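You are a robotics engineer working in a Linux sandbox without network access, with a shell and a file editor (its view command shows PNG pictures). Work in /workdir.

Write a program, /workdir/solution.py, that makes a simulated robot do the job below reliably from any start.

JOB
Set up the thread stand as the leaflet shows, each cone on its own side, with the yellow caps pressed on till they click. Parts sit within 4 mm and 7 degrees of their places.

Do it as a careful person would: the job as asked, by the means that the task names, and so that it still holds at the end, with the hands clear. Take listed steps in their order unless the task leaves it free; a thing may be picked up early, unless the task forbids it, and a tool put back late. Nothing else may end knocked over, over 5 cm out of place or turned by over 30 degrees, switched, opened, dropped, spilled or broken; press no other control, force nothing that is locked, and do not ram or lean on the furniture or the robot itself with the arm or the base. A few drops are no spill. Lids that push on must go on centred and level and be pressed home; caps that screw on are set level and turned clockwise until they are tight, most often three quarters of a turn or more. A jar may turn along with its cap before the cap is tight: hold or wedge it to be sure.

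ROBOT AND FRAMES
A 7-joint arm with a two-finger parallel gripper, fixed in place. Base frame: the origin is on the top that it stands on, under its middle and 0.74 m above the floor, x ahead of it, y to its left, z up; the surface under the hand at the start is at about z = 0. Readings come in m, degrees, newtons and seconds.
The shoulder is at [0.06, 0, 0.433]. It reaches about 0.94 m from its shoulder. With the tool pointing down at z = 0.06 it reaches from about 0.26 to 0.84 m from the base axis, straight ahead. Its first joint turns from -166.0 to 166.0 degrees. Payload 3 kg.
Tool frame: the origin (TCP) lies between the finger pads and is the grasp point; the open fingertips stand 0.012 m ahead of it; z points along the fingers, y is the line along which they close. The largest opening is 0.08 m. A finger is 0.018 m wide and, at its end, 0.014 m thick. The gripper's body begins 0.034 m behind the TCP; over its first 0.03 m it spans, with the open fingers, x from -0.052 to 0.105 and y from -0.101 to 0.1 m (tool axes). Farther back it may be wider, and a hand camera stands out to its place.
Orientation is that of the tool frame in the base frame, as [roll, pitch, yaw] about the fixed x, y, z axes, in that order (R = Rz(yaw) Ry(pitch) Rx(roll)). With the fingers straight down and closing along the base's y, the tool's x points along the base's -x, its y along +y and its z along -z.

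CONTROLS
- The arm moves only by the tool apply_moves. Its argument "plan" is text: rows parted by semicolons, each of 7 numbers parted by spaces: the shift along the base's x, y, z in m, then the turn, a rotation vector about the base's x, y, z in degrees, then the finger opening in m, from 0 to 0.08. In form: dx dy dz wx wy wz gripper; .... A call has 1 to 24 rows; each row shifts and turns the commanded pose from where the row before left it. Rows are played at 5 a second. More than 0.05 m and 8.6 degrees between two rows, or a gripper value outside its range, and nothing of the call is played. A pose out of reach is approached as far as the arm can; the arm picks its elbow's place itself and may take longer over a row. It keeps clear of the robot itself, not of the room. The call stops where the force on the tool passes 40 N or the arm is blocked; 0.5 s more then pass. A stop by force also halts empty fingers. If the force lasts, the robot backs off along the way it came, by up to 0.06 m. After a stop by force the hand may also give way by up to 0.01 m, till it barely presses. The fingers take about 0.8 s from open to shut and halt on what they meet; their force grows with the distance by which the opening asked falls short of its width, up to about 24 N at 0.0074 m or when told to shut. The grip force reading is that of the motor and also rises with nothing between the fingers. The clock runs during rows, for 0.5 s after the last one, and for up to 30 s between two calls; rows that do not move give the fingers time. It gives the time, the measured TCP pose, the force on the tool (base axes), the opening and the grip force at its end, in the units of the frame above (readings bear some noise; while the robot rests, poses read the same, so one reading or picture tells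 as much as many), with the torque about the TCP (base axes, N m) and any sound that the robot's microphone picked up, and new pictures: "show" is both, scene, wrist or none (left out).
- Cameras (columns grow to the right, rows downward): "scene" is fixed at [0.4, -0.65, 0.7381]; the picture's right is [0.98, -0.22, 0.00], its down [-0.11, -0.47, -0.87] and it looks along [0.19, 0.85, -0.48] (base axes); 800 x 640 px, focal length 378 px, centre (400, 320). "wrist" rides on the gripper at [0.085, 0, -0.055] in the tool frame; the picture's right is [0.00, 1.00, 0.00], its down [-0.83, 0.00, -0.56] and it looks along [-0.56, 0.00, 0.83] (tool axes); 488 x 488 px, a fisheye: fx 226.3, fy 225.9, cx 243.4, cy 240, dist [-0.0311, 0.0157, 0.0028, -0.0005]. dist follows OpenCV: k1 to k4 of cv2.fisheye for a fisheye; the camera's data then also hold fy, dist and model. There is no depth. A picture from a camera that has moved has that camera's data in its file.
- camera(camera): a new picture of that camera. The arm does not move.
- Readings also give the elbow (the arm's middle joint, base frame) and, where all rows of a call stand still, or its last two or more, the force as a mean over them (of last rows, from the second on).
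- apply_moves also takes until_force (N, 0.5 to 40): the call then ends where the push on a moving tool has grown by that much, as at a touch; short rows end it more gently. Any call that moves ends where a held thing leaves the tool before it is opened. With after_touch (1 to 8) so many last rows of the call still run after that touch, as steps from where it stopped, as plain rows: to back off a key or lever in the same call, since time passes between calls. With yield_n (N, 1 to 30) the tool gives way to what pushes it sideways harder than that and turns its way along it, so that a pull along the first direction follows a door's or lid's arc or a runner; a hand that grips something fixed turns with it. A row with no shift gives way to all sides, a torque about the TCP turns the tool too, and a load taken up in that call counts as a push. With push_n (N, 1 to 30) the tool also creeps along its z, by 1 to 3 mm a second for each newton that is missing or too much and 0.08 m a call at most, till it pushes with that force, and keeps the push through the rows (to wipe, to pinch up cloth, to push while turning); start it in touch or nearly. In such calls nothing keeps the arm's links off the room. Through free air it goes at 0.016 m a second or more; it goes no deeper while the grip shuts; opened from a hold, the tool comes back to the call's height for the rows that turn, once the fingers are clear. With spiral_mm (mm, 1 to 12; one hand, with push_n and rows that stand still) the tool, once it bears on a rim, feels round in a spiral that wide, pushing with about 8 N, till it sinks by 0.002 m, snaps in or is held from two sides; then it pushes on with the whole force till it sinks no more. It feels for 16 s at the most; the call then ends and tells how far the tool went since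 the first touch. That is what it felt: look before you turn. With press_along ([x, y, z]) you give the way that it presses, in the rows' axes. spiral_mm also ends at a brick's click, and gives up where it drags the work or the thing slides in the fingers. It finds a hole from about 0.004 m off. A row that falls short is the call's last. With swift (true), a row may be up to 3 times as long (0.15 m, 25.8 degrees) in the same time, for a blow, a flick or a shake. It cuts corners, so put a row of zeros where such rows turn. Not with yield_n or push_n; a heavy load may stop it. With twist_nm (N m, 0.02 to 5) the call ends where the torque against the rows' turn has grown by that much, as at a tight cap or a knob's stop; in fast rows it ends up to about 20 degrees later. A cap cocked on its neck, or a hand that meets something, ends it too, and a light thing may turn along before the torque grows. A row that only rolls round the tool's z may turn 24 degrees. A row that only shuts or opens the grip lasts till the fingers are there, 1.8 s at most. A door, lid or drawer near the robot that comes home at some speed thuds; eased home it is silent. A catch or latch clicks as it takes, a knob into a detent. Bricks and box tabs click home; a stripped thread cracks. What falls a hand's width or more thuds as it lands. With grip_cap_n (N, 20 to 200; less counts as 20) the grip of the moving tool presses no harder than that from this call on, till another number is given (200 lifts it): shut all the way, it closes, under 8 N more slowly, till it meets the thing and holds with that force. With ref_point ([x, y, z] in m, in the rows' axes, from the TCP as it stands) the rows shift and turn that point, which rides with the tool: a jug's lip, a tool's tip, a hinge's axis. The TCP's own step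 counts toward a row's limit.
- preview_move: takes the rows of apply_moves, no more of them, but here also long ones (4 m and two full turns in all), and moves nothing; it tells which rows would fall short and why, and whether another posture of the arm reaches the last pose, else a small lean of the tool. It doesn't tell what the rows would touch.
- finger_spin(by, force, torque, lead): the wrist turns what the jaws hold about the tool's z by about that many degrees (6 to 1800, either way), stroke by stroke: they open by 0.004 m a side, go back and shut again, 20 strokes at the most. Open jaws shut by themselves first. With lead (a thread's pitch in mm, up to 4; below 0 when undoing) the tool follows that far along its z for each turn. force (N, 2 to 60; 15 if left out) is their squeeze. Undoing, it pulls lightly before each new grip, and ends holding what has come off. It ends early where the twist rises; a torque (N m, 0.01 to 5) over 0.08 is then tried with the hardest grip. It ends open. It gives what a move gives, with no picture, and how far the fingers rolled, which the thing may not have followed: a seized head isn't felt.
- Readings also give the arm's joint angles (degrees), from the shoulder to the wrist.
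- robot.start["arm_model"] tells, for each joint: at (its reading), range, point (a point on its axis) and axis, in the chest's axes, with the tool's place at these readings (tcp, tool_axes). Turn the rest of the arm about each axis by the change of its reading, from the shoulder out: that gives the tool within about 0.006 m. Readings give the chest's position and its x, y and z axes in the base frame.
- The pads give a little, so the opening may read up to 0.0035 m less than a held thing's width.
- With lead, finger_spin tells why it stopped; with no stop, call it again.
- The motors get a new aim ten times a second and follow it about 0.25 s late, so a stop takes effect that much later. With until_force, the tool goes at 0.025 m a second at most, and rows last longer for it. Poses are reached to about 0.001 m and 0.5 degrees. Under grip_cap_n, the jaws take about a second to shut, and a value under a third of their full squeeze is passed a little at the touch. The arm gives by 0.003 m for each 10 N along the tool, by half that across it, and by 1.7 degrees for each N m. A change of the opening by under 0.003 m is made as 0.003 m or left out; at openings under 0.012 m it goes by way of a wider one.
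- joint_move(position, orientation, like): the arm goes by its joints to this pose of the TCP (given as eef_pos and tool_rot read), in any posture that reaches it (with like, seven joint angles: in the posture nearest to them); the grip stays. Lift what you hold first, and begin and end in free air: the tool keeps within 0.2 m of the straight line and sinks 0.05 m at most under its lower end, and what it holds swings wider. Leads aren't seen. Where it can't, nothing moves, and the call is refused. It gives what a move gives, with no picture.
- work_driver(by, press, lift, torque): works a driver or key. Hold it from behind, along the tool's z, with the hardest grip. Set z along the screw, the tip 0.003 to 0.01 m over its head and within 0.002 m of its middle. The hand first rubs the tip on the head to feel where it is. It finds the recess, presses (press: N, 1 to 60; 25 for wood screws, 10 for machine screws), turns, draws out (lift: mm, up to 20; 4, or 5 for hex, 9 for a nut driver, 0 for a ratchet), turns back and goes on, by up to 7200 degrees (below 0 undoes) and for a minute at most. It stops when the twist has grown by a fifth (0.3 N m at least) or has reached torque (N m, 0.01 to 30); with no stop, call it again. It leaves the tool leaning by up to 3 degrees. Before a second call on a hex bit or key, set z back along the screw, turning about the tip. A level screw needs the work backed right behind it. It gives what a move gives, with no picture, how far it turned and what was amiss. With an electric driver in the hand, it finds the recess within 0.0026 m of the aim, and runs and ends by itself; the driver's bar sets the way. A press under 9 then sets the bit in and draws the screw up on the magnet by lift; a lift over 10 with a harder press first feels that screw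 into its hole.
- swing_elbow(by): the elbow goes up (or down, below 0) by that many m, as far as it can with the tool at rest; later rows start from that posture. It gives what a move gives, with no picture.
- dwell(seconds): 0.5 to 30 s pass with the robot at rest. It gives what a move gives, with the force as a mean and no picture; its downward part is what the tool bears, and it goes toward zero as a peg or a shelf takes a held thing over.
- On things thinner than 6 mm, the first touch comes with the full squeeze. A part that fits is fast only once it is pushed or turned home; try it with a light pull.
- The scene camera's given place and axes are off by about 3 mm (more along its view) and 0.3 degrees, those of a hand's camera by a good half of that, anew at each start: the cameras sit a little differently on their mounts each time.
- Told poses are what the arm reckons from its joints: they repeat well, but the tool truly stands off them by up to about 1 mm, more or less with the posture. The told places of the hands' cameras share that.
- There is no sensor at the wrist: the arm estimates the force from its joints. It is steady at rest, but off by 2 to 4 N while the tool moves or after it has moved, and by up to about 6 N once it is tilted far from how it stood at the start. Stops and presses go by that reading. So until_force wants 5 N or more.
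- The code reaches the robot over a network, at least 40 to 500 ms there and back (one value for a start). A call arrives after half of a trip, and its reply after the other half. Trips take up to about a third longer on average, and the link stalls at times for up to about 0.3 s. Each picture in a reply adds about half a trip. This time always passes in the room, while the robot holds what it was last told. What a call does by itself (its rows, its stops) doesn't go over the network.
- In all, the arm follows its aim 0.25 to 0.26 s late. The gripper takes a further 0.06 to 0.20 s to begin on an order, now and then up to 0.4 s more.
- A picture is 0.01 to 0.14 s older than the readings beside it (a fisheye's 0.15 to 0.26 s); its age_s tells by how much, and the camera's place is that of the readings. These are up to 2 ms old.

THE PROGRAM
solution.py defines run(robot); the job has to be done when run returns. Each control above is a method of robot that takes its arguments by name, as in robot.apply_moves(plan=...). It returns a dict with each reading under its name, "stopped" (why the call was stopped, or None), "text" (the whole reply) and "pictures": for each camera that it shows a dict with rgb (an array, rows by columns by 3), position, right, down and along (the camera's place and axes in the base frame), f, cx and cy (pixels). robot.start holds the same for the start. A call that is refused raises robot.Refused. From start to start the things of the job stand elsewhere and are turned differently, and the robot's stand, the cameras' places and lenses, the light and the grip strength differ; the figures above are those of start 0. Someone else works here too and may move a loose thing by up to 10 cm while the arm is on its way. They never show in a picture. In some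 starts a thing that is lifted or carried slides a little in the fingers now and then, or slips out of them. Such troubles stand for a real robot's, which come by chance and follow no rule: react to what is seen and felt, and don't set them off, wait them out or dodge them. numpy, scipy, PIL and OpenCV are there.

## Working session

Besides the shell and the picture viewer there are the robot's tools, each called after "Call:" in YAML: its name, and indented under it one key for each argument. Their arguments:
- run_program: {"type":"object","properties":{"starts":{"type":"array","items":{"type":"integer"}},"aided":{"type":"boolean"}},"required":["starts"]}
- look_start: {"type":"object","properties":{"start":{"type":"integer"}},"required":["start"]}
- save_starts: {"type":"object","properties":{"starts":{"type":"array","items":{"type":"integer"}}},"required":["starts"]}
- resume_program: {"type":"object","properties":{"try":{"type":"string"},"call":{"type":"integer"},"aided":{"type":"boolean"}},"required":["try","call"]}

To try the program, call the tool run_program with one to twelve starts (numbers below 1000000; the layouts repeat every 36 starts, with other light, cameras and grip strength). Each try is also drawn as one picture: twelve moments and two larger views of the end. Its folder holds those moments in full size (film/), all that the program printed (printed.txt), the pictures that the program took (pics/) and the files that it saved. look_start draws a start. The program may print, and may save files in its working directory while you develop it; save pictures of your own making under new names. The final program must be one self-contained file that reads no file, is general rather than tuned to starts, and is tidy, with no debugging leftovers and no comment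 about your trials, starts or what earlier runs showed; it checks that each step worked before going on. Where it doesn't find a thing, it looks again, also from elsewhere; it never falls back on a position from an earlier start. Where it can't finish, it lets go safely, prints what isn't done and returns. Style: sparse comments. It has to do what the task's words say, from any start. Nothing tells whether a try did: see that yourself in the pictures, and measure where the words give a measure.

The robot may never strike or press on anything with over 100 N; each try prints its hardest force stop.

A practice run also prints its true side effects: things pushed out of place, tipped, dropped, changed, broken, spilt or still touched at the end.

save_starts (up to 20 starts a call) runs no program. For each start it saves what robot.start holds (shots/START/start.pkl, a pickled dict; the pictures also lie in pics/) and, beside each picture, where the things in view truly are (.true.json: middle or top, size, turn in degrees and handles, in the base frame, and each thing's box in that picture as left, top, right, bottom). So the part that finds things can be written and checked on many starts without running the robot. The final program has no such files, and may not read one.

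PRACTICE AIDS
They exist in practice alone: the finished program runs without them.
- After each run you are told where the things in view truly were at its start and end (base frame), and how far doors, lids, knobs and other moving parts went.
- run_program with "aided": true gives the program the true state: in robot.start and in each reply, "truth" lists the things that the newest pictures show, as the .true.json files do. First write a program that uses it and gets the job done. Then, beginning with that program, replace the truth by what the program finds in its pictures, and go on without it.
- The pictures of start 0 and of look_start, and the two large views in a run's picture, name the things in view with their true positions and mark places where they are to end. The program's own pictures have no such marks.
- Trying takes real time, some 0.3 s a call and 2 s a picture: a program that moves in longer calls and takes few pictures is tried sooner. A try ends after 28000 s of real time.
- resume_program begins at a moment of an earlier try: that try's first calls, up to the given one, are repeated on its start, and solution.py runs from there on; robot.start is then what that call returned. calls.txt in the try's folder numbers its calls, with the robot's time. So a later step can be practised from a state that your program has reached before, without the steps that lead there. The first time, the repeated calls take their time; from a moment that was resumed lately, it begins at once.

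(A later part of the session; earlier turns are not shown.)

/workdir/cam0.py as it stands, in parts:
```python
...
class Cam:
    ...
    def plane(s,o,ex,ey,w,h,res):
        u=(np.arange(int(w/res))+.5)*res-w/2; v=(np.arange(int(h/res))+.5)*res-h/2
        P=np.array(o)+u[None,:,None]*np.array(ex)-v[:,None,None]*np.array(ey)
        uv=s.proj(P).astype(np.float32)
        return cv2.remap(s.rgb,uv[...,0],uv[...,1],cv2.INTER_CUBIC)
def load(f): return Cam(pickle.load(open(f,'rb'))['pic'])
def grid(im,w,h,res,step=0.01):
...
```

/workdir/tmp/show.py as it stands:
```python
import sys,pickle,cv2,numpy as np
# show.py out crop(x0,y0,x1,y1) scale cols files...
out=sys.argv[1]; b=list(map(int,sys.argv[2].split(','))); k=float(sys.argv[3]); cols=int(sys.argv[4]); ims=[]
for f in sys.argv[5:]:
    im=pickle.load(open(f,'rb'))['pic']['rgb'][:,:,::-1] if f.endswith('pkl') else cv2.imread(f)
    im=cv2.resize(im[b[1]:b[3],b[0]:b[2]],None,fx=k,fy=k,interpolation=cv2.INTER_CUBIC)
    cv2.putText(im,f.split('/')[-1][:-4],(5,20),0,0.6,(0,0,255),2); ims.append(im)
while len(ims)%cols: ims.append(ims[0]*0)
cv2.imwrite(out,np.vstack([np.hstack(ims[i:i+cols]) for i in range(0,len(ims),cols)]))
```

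```bash
cd /workdir; R=runs/006_start17; grep -vE "^(t:|eef_pos|tool_rot|ft_|grip_w|gripper_f|joint|elbow|chest)" $R/log.txt | sed "s/'joint angles': //" | cut -c1-330
```

```text
at cone spindle [0.7109, -0.3377, 0.1134] [180.0, -0.1, -45.4] F [-0.6, -0.9, 0.5] w 0.0401 0.1 None {[-35.1, 59.0, 10.2, 75.7, -12.2, 46.3, -156.0]}
grip [0.7109, -0.3377, 0.1134] [180.0, -0.1, -45.3] F [-0.8, -0.9, 0.4] w 0.0109 27.7 None {'mean force': [-0.76, -0.93, 0.38], [-35.1, 58.9, 10.2, 75.7, -12.2, 46.3, -156.0]}
lift [0.7114, -0.3381, 0.1513] [-179.8, 0.3, -44.9] F [0.9, -1.6, -1.0] w 0.0109 28.4 None {[-35.8, 54.8, 11.2, 77.2, -11.7, 49.4, -156.8]}
show [0.4587, 0.5273, 0.5244] [-180.0, 0.0, -65.1] F [0.1, -1.6, 0.5] w 0.0112 27.7 None {[12.3, 28.0, 54.6, 78.4, -22.6, 84.9, -49.4]}
show [0.4779, 0.4847, 0.4878] [180.0, 74.7, -64.6] F [-0.5, 2.1, -1.3] w 0.0112 28.0 None {[-35.3, 55.7, 88.7, 115.8, 25.6, 38.1, -95.2]}
over sp0 [0.5252, -0.2654, 0.1446] [180.0, 0.2, -90.4] F [0.0, 0.4, 0.6] w 0.0112 28.2 None {[-90.0, 51.9, 57.7, 123.3, -66.6, 46.3, -77.3]}
touch [0.5252, -0.2661, 0.1196] [180.0, 0.2, -90.4] F [-0.3, -0.3, 1.9] w 0.0112 28.1 stopped in row 10: the force on the tool changed by as much as was asked; the commanded pose now lies on the row's line, as far along as the tool got {[-87.5, 54.0, 54.1, 121.9, -69.0, 44.5, -76.1], 'stopped in row 10': "the force on the tool c
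spiral [0.5282, -0.2638, 0.1173] [179.5, 0.2, -90.0] F [-11.9, -0.6, 11.2] w 0.0112 28.0 None {'mean force': [-1.35, -0.9, 8.45], [-85.3, 53.0, 52.5, 121.3, -67.1, 43.7, -77.0], 'the tool went since the first touch': [0.003, 0.0023, -0.0021]}
mean force: [-1.35, -0.9, 8.45]
the tool went since the first touch: [0.003, 0.0023, -0.0021]
[('cone spindle', [0.524, -0.267, 0.073], [0.01, 0.135], 0, 151.0)]
at cone holder [0.6608, -0.2228, 0.0342] [180.0, 0.2, -89.6] F [1.5, 0.4, 1.6] w 0.07 0.1 None {[-60.5, 70.4, 44.1, 93.3, -65.5, 46.0, -76.0]}
grip [0.6606, -0.2231, 0.034] [-179.8, -0.2, -89.7] F [0.7, -1.4, 1.5] w 0.0211 28.0 None {'mean force': [0.95, -1.02, 1.27], [-60.3, 70.2, 43.9, 93.5, -65.9, 45.6, -75.4]}
lift [0.6608, -0.2227, 0.0734] [-180.0, 0.2, -90.2] F [-0.5, -0.6, 0.5] w 0.0211 28.3 None {[-62.9, 66.3, 47.1, 96.7, -63.7, 48.2, -75.6]}
show [0.4443, 0.5572, 0.508] [179.6, -0.2, -64.4] F [-0.9, -1.5, 0.9] w 0.0211 28.1 None {[-95.6, -27.3, 140.8, 75.5, 17.0, 83.4, -69.4]}
show [0.4477, 0.5481, 0.5008] [179.3, 75.2, -65.5] F [0.1, 1.9, -1.9] w 0.0211 27.7 None {[-103.1, -17.3, 139.1, 107.4, 92.7, 78.0, -118.0]}
over ho0 [0.5245, -0.2659, 0.1704] [179.9, -0.1, -90.0] F [-0.4, -0.5, 0.6] w 0.018 28.0 None {[-93.5, 51.1, 62.4, 124.4, -65.5, 49.4, -78.3]}
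touch [0.5246, -0.2659, 0.1282] [180.0, -0.1, -90.0] F [-0.1, -0.8, 2.0] w 0.018 27.9 None {[-89.9, 55.2, 57.2, 122.3, -70.5, 47.1, -75.9]}
spiral [0.5253, -0.2693, 0.1005] [-179.9, 0.6, -90.4] F [0.8, 4.6, 8.3] w 0.0112 27.6 None {'mean force': [-1.89, -0.5, 7.77], [-86.1, 56.2, 51.9, 120.3, -70.5, 43.5, -76.1], 'the tool went since the first touch': [-0.0003, -0.003, 0.0002]}
mean force: [-1.89, -0.5, 7.77]
the tool went since the first touch: [-0.0003, -0.003, 0.0002]
[('cone spindle', [0.525, -0.268, 0.073], [0.01, 0.135], 2, 167.0), ('cone holder', [0.525, -0.267, 0.042], [0.028, 0.056], 0, 110.0)]
at red thread cone [0.1534, -0.3425, 0.0719] [179.8, 0.3, -134.7] F [-1.1, 0.0, 1.6] w 0.0704 0.0 None {[-84.2, 30.2, -2.8, 151.0, -60.0, -1.7, -71.9]}
grip [0.1539, -0.3427, 0.0719] [179.8, 0.3, -134.7] F [-0.7, 0.1, 1.7] w 0.0405 28.4 None {'mean force': [-0.66, -0.04, 1.9], [-84.2, 30.2, -2.6, 151.0, -59.9, -1.6, -71.9]}
lift [0.154, -0.3427, 0.1127] [-179.8, 0.1, -134.8] F [-0.6, -1.3, -1.2] w 0.0405 27.8 None {[-96.7, 21.3, 10.2, 156.1, -51.7, 4.4, -80.9]}
show [0.4492, 0.5424, 0.5181] [179.6, -0.1, -64.4] F [-0.6, 0.3, 0.1] w 0.0384 27.6 None {[-75.5, -55.5, 88.7, 73.8, 56.8, 100.5, -88.3]}
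show [0.4644, 0.5158, 0.4931] [179.3, 74.9, -65.3] F [0.7, 2.3, -2.9] w 0.0384 28.2 None {[-82.7, -31.6, 107.0, 109.4, 103.9, 96.0, -118.1]}
over co0 [0.5248, -0.2662, 0.2156] [-179.8, -0.1, -89.9] F [-1.7, 0.7, -0.4] w 0.0384 28.2 None {[-150.3, -35.2, 121.6, 127.4, 46.6, 42.4, -151.4]}
touch [0.5245, -0.2663, 0.174] [-179.8, -0.1, -89.9] F [-0.5, 0.7, 0.4] w 0.0384 27.7 None {[-150.6, -44.2, 122.9, 125.5, 58.3, 43.4, -158.1]}
spiral [0.5303, -0.2681, 0.1139] [179.4, 0.3, -89.8] F [-7.1, 3.6, 6.9] w 0.0384 28.0 None {'mean force': [-1.48, -0.52, 6.17], [-156.1, -52.0, 129.8, 120.6, 64.9, 42.2, -161.0], 'the tool went since the first touch': [0.0053, -0.0019, 0.0012]}
mean force: [-1.48, -0.52, 6.17]
the tool went since the first touch: [0.0053, -0.0019, 0.0012]
[('red thread cone', [0.525, -0.266, 0.078], [0.038, 0.118], 0, -134.0), ('cone spindle', [0.524, -0.267, 0.073], [0.01, 0.135], 0, -121.0), ('cone holder', [0.525, -0.266, 0.042], [0.028, 0.056], 0, 115.0)]
at spindle cap [0.2901, -0.2791, 0.0251] [-179.2, 0.0, -134.8] F [-2.5, 4.5, 15.5] w 0.0496 0.0 None {[-148.1, -74.1, 126.6, 142.9, 111.6, 55.4, -158.0]}
grip [0.2908, -0.281, 0.0253] [-179.2, 0.2, -134.8] F [1.8, -0.4, 17.4] w 0.0248 28.0 None {'mean force': [0.57, 0.48, 16.27], [-148.4, -74.2, 126.4, 142.7, 111.4, 55.6, -158.0]}
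lift [0.2876, -0.2762, 0.0532] [179.1, -0.2, -135.2] F [-0.7, -0.6, -0.7] w 0.0248 27.4 None {[-145.7, -71.3, 122.6, 145.8, 105.8, 56.7, -155.4]}
show [0.4399, 0.5637, 0.5059] [180.0, 0.0, -64.5] F [-0.5, -1.7, 0.6] w 0.0248 28.0 None {[-78.1, -70.5, 74.4, 70.8, 75.6, 110.5, -89.7]}
show [0.4414, 0.564, 0.5047] [179.1, 75.2, -65.3] F [-0.2, 2.2, -2.3] w 0.0248 27.6 None {[-74.3, -48.3, 95.1, 107.5, 120.3, 104.5, -110.2]}
over ca0 [0.5252, -0.2663, 0.1593] [179.8, 0.1, -90.1] F [0.1, -1.4, 1.4] w 0.0248 27.7 None {[-145.9, -54.2, 117.5, 123.4, 68.3, 50.8, -162.3]}
touch [0.5264, -0.2663, 0.1454] [179.8, 0.1, -90.1] F [-0.5, -0.8, 1.5] w 0.0248 28.2 stopped in row 7: the force on the tool changed by as much as was asked; the commanded pose now lies on the row's line, as far along as the tool got {[-147.2, -55.4, 119.3, 122.7, 69.9, 50.0, -162.9], 'stopped in row 7': "the force on the tool 
spiral [0.5256, -0.2715, 0.145] [180.0, 0.0, -90.2] F [-0.2, 1.5, 6.8] w 0.0248 28.5 None {'mean force': [-0.04, -0.27, 7.8], [-147.9, -55.6, 119.5, 122.4, 70.1, 49.9, -163.4], 'the tool went since the first touch': [-0.0001, -0.005, -0.0002]}
mean force: [-0.04, -0.27, 7.8]
the tool went since the first touch: [-0.0001, -0.005, -0.0002]
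[('red thread cone', [0.525, -0.266, 0.078], [0.038, 0.118], 0, -132.0), ('cone holder', [0.525, -0.266, 0.042], [0.028, 0.056], 0, 117.0), ('spindle cap', [0.524, -0.267, 0.133], [0.124, 0.141], 0, -141.0)]
at guide mast [0.6411, -0.3376, 0.1571] [179.8, 0.2, -90.2] F [-0.3, -0.7, 1.9] w 0.0398 0.0 None {[-164.2, -65.2, 122.2, 92.9, 62.7, 59.9, -152.1]}
grip [0.6412, -0.3375, 0.1582] [179.8, 0.2, -90.1] F [0.1, -0.6, 1.6] w 0.0116 27.9 None {'mean force': [0.09, -0.62, 1.53], [-164.1, -65.1, 122.2, 92.9, 62.6, 60.0, -152.1]}
lift [0.6412, -0.3379, 0.1981] [-179.9, -0.3, -90.1] F [-0.8, -0.9, -1.2] w 0.0116 27.9 None {[-162.2, -61.9, 119.1, 94.4, 60.4, 62.1, -151.5]}
show [0.4632, 0.5138, 0.5339] [179.8, -0.1, -64.7] F [-0.4, -0.6, 0.1] w 0.0116 27.9 None {[-76.3, -60.2, 80.4, 75.3, 62.4, 105.7, -93.4]}
show [0.4941, 0.4531, 0.4798] [-179.3, 74.6, -64.2] F [0.3, 1.0, -1.7] w 0.0116 28.5 None {[-86.4, -36.6, 101.3, 111.8, 104.1, 106.3, -121.5]}
over ma [0.4669, -0.3211, 0.2001] [-179.9, 0.1, -91.9] F [1.1, 0.2, 0.2] w 0.0116 27.5 None {[-154.3, -39.4, 118.3, 129.7, 54.4, 43.6, -162.9]}
touch [0.4674, -0.3215, 0.1656] [-179.9, -0.1, -91.9] F [0.6, -1.3, 0.8] w 0.0116 27.4 stopped in row 14: the force on the tool changed by as much as was asked; the commanded pose now lies on the row's line, as far along as the tool got {[-154.3, -48.0, 119.3, 127.7, 64.7, 45.6, -168.4], 'stopped in row 14': "the force on the to
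spiral [0.4688, -0.3189, 0.1644] [179.9, -0.3, -91.8] F [-1.9, -3.7, 7.7] w 0.0116 27.7 None {'mean force': [0.22, -0.95, 7.27], [-153.9, -48.2, 119.4, 127.7, 64.7, 45.6, -168.0], 'the tool went since the first touch': [0.0012, 0.0031, -0.0013]}
mean force: [0.22, -0.95, 7.27]
the tool went since the first touch: [0.0012, 0.0031, -0.0013]
[('guide mast', [0.468, -0.323, 0.097], [0.01, 0.183], 0, 179.0)]
at thread guide [0.2164, -0.2471, 0.0194] [180.0, -0.1, -95.1] F [1.2, -1.3, 0.0] w 0.0503 0.0 None {[-144.0, -77.2, 130.1, 152.2, 121.3, 60.6, -204.8]}
grip [0.2163, -0.247, 0.0195] [180.0, -0.1, -94.6] F [0.9, -1.7, 0.7] w 0.0184 27.9 None {'mean force': [1.06, -1.31, 0.08], [-143.9, -77.3, 130.1, 152.3, 121.3, 60.7, -205.3]}
lift [0.216, -0.2469, 0.0584] [179.8, 0.1, -95.1] F [0.0, 0.0, -0.6] w 0.0184 28.4 None {[-135.7, -80.3, 123.4, 157.3, 117.6, 68.7, -200.3]}
show [0.4472, 0.5483, 0.4926] [179.8, 0.2, -64.5] F [-0.9, -0.9, -0.6] w 0.0184 27.8 None {[-76.6, -71.5, 74.4, 75.6, 75.2, 109.3, -92.7]}
show [0.4486, 0.5495, 0.4933] [-179.5, 75.0, -64.3] F [1.4, 0.3, -3.2] w 0.0184 27.9 None {[-75.2, -49.0, 94.9, 109.1, 120.2, 106.1, -112.1]}
show [0.4474, 0.5491, 0.4934] [179.8, -45.3, -64.8] F [-0.4, -0.1, 1.2] w 0.0184 28.1 None {[-94.4, -77.6, 71.8, 31.0, 50.3, 124.6, -84.6]}
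over gu [0.4683, -0.3217, 0.2049] [180.0, -0.1, -92.0] F [-0.7, -0.1, 1.6] w 0.0184 28.0 None {[-146.1, -53.3, 107.9, 128.0, 67.3, 55.7, -169.0]}
touch [0.4682, -0.3217, 0.1983] [180.0, -0.1, -91.9] F [0.6, -0.8, 0.4] w 0.0184 28.4 stopped in row 4: the force on the tool changed by as much as was asked; the commanded pose now lies on the row's line, as far along as the tool got {[-146.7, -53.6, 108.9, 127.8, 68.0, 55.2, -169.3], 'stopped in row 4': "the force on the tool 
spiral [0.4732, -0.3248, 0.1984] [180.0, 0.0, -92.0] F [-0.5, -0.3, 6.2] w 0.0184 27.8 None {'mean force': [-0.04, -0.29, 8.12], [-147.8, -53.3, 109.7, 126.7, 67.2, 55.0, -168.7], 'the tool went since the first touch': [0.0047, -0.0026, 0.0002]}
mean force: [-0.04, -0.29, 8.12]
the tool went since the first touch: [0.0047, -0.0026, 0.0002]
[('guide mast', [0.468, -0.323, 0.097], [0.01, 0.183], 0, 179.0)]
```

```bash
cd /workdir; R=runs/006_start17; python3 tmp/show.py tmp/a.png 250,150,550,520 1.25 5 $R/show_{sp,ho,co,ca,ma}0.pkl $R/show_{sp,ho,co,ca,ma}1.pkl $R/show_gu{0,1,2}.pkl
```

```text
(no output)
```

View /workdir/tmp/a.png

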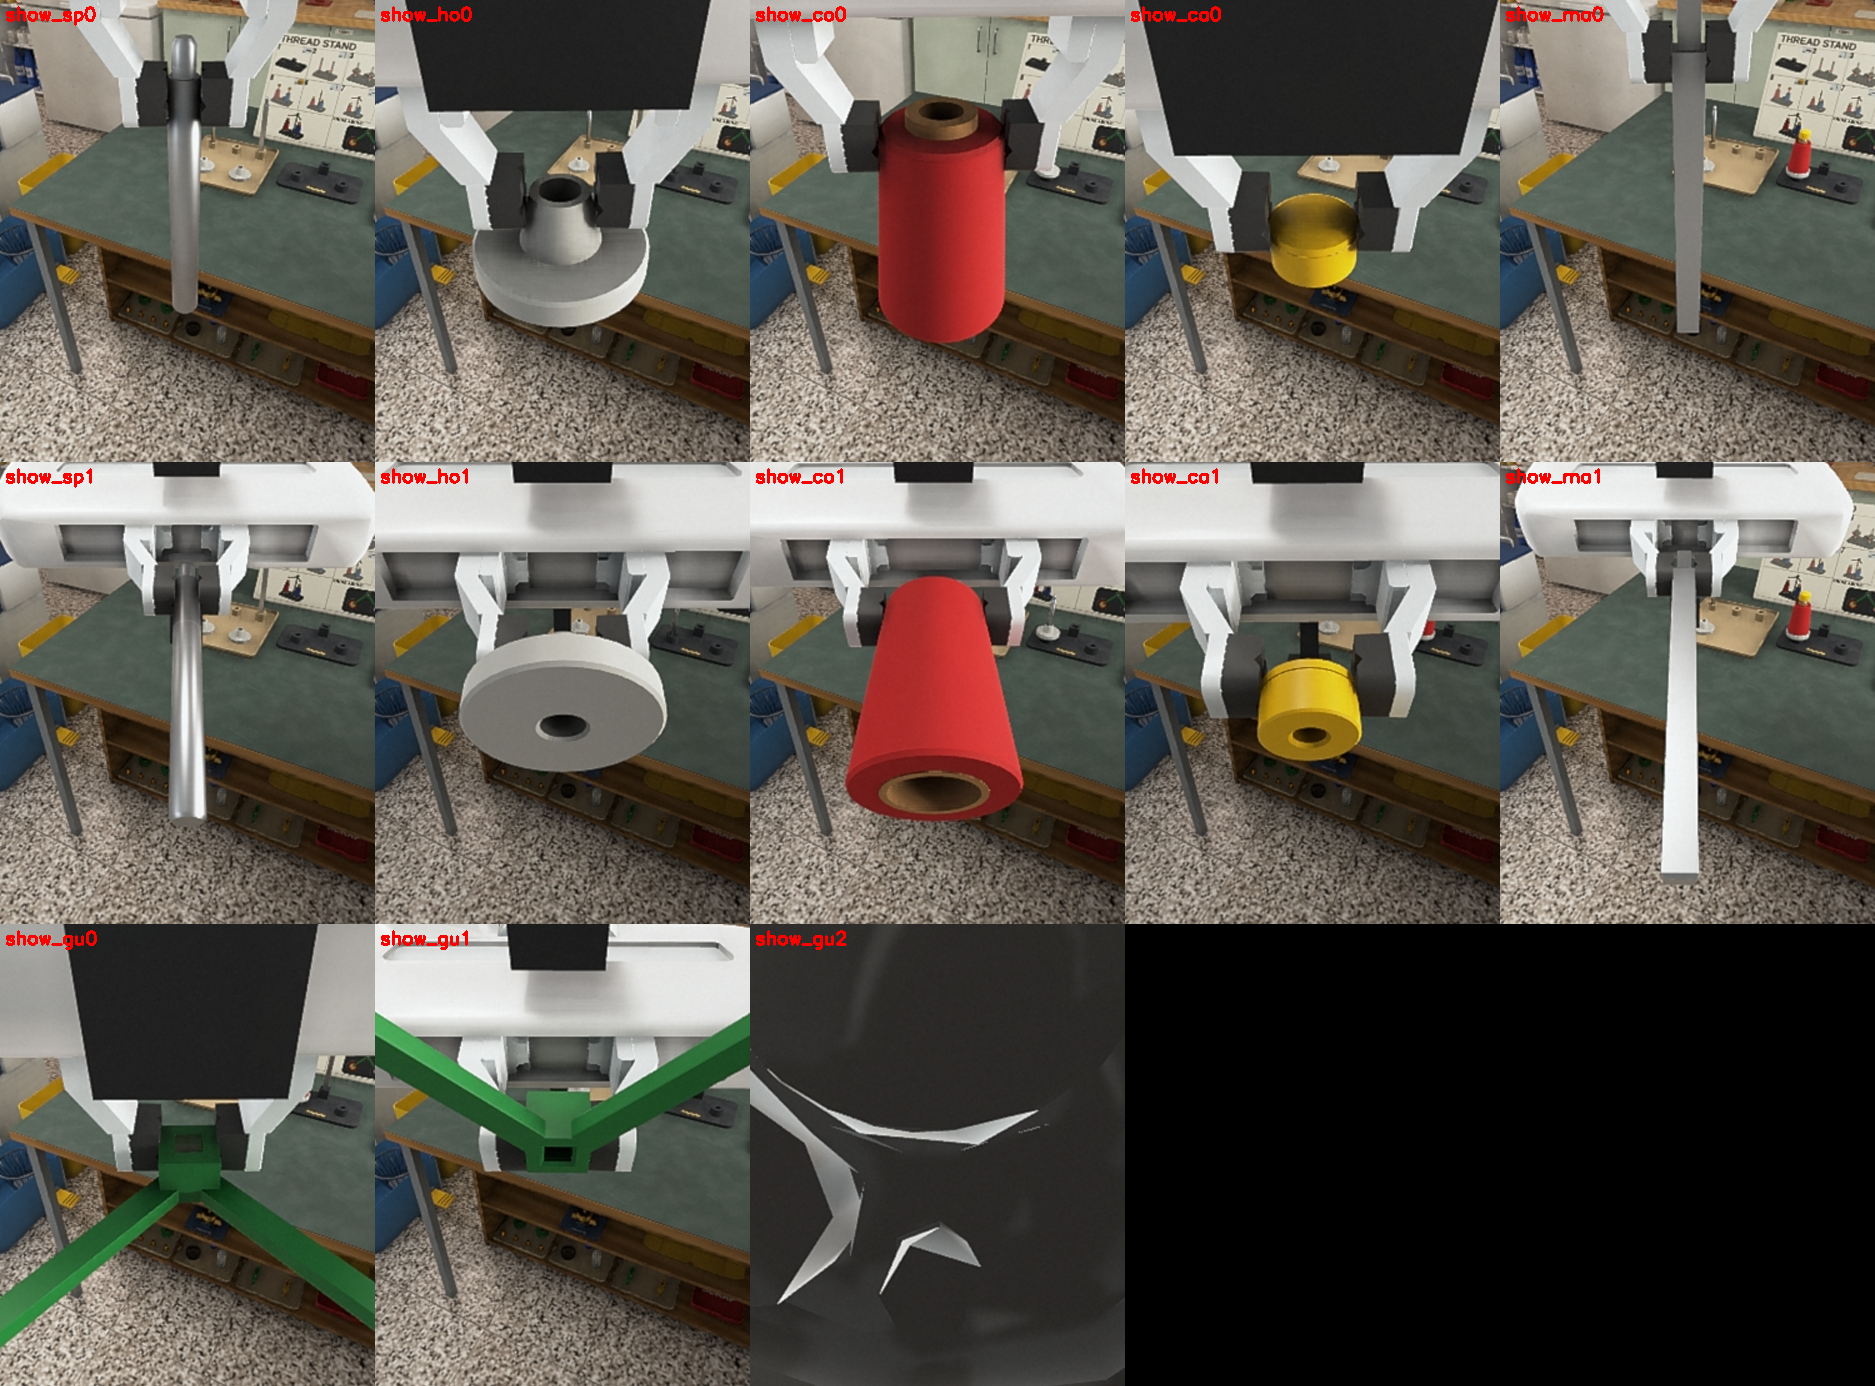

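```bash
cd /workdir; cat > tmp/f3.py <<'E'
import sys; sys.path.insert(0,'.')
from cam0 import *
def v(n,zc,w,h,res,flat=False):
    d=pickle.load(open(f'runs/006_start17/{n}.pkl','rb')); c=Cam(d['pic']); R=d['R']
    return grid(c.plane(d['p']+R[:,2]*zc,R[:,1],R[:,0] if flat else -R[:,2],w,h,res),w,h,res,0.005)
a=np.hstack([v('show_sp0',0,.04,.06,.0001),v('show_ma0',0,.04,.06,.0001),v('show_ho0',0.02,.07,.06,.0001),v('show_ca0',0.01,.04,.06,.0001)])
b=np.hstack([v('show_co0',0.0,.06,.06,.0001),v('show_ca1',0.021,.04,.06,.0001,1),v('show_gu1',0.0155,.04,.06,.0001,1),v('show_gu0',0.01,.05,.06,.0001)])
w=min(a.shape[1],b.shape[1])
cv2.imwrite('tmp/a.png',np.vstack([a[:,:w],b[:,:w]]))
E
python3 tmp/f3.py; R=runs/006_start17; python3 tmp/show.py tmp/b.png 114,150,374,400 1.45 5 $R/over_{sp0,ho0,co0,ca0,gu}.pkl $R/in_{sp0,ho0,co0,ca0,gu}.pkl $R/pre_{indle,older,cone,cap,guide}.pkl
```

```text
Traceback (most recent call last):
  File "/workdir/tmp/show.py", line 5, in <module>
    im=pickle.load(open(f,'rb'))['pic']['rgb'][:,:,::-1] if f.endswith('pkl') else cv2.imread(f)
                   ~~~~^^^^^^^^
FileNotFoundError: [Errno 2] No such file or directory: 'runs/006_start17/pre_cap.pkl'
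```

View /workdir/tmp/a.png

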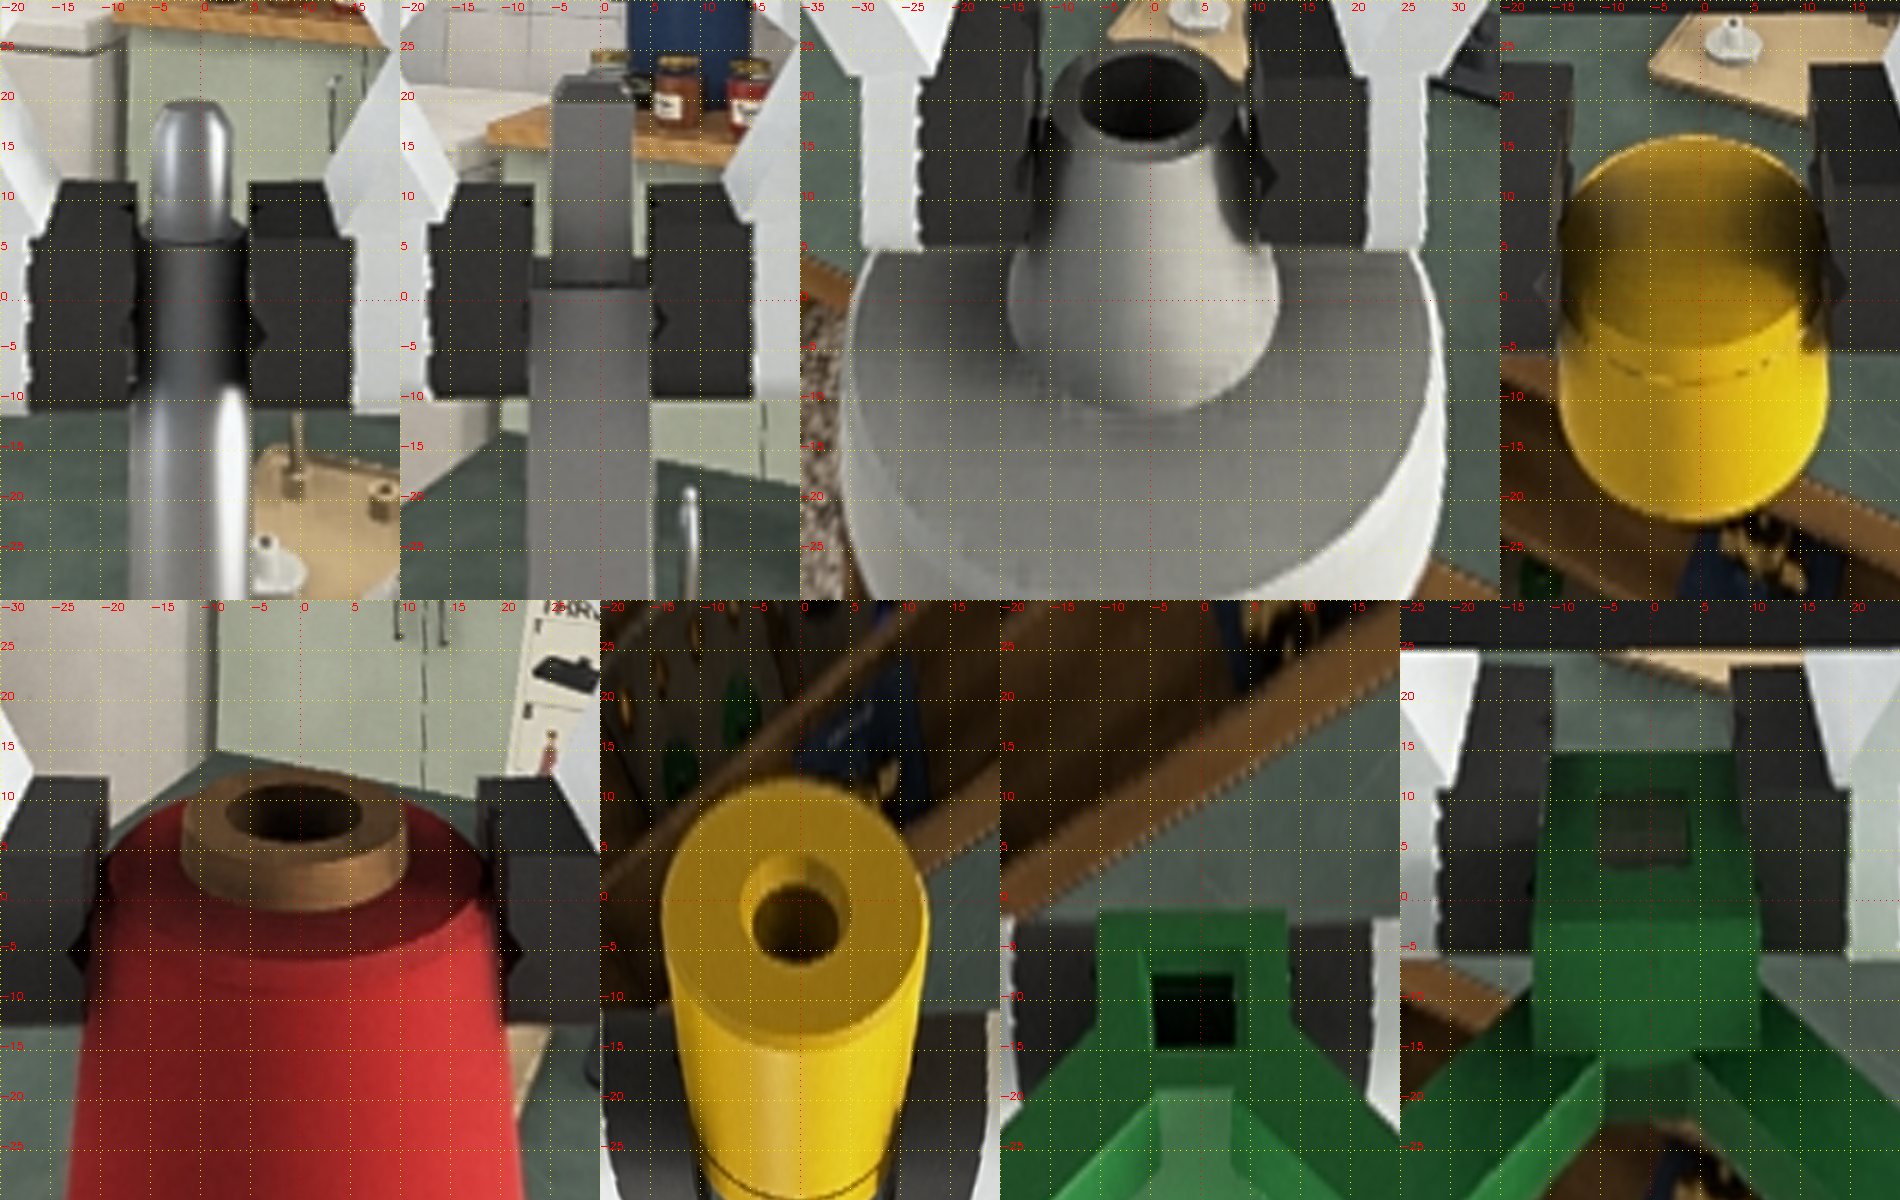

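View /workdir/tmp/b.png

```text
The path /workdir/tmp/b.png does not exist. Please provide a valid path.
```

```bash
cd /workdir; R=runs/006_start17; ls $R | tr '\n' ' '; python3 tmp/show.py tmp/b.png 114,150,374,400 1.3 5 $R/over_{sp0,ho0,co0,ca0,gu}.pkl $R/in_{sp0,ho0,co0,ca0,gu}.pkl $R/pre_{indle,older,cone,guide}.pkl $R/over_ma.pkl
```

```text
calls.txt done_ca0.pkl done_co0.pkl done_gu.pkl done_ho0.pkl done_ma.pkl done_sp0.pkl film film.png held_cone.pkl held_e cap.pkl held_guide.pkl held_indle.pkl held_mast.pkl held_older.pkl in_ca0.pkl in_co0.pkl in_gu.pkl in_ho0.pkl in_ma.pkl in_sp0.pkl log.txt over_ca0.pkl over_co0.pkl over_gu.pkl over_ho0.pkl over_ma.pkl over_sp0.pkl pics pre_cone.pkl pre_e cap.pkl pre_guide.pkl pre_indle.pkl pre_mast.pkl pre_older.pkl printed.txt show_ca0.pkl show_ca1.pkl show_co0.pkl show_co1.pkl show_gu0.pkl show_gu1.pkl show_gu2.pkl show_ho0.pkl show_ho1.pkl show_ma0.pkl show_ma1.pkl show_sp0.pkl show_sp1.pkl solution.py 
```

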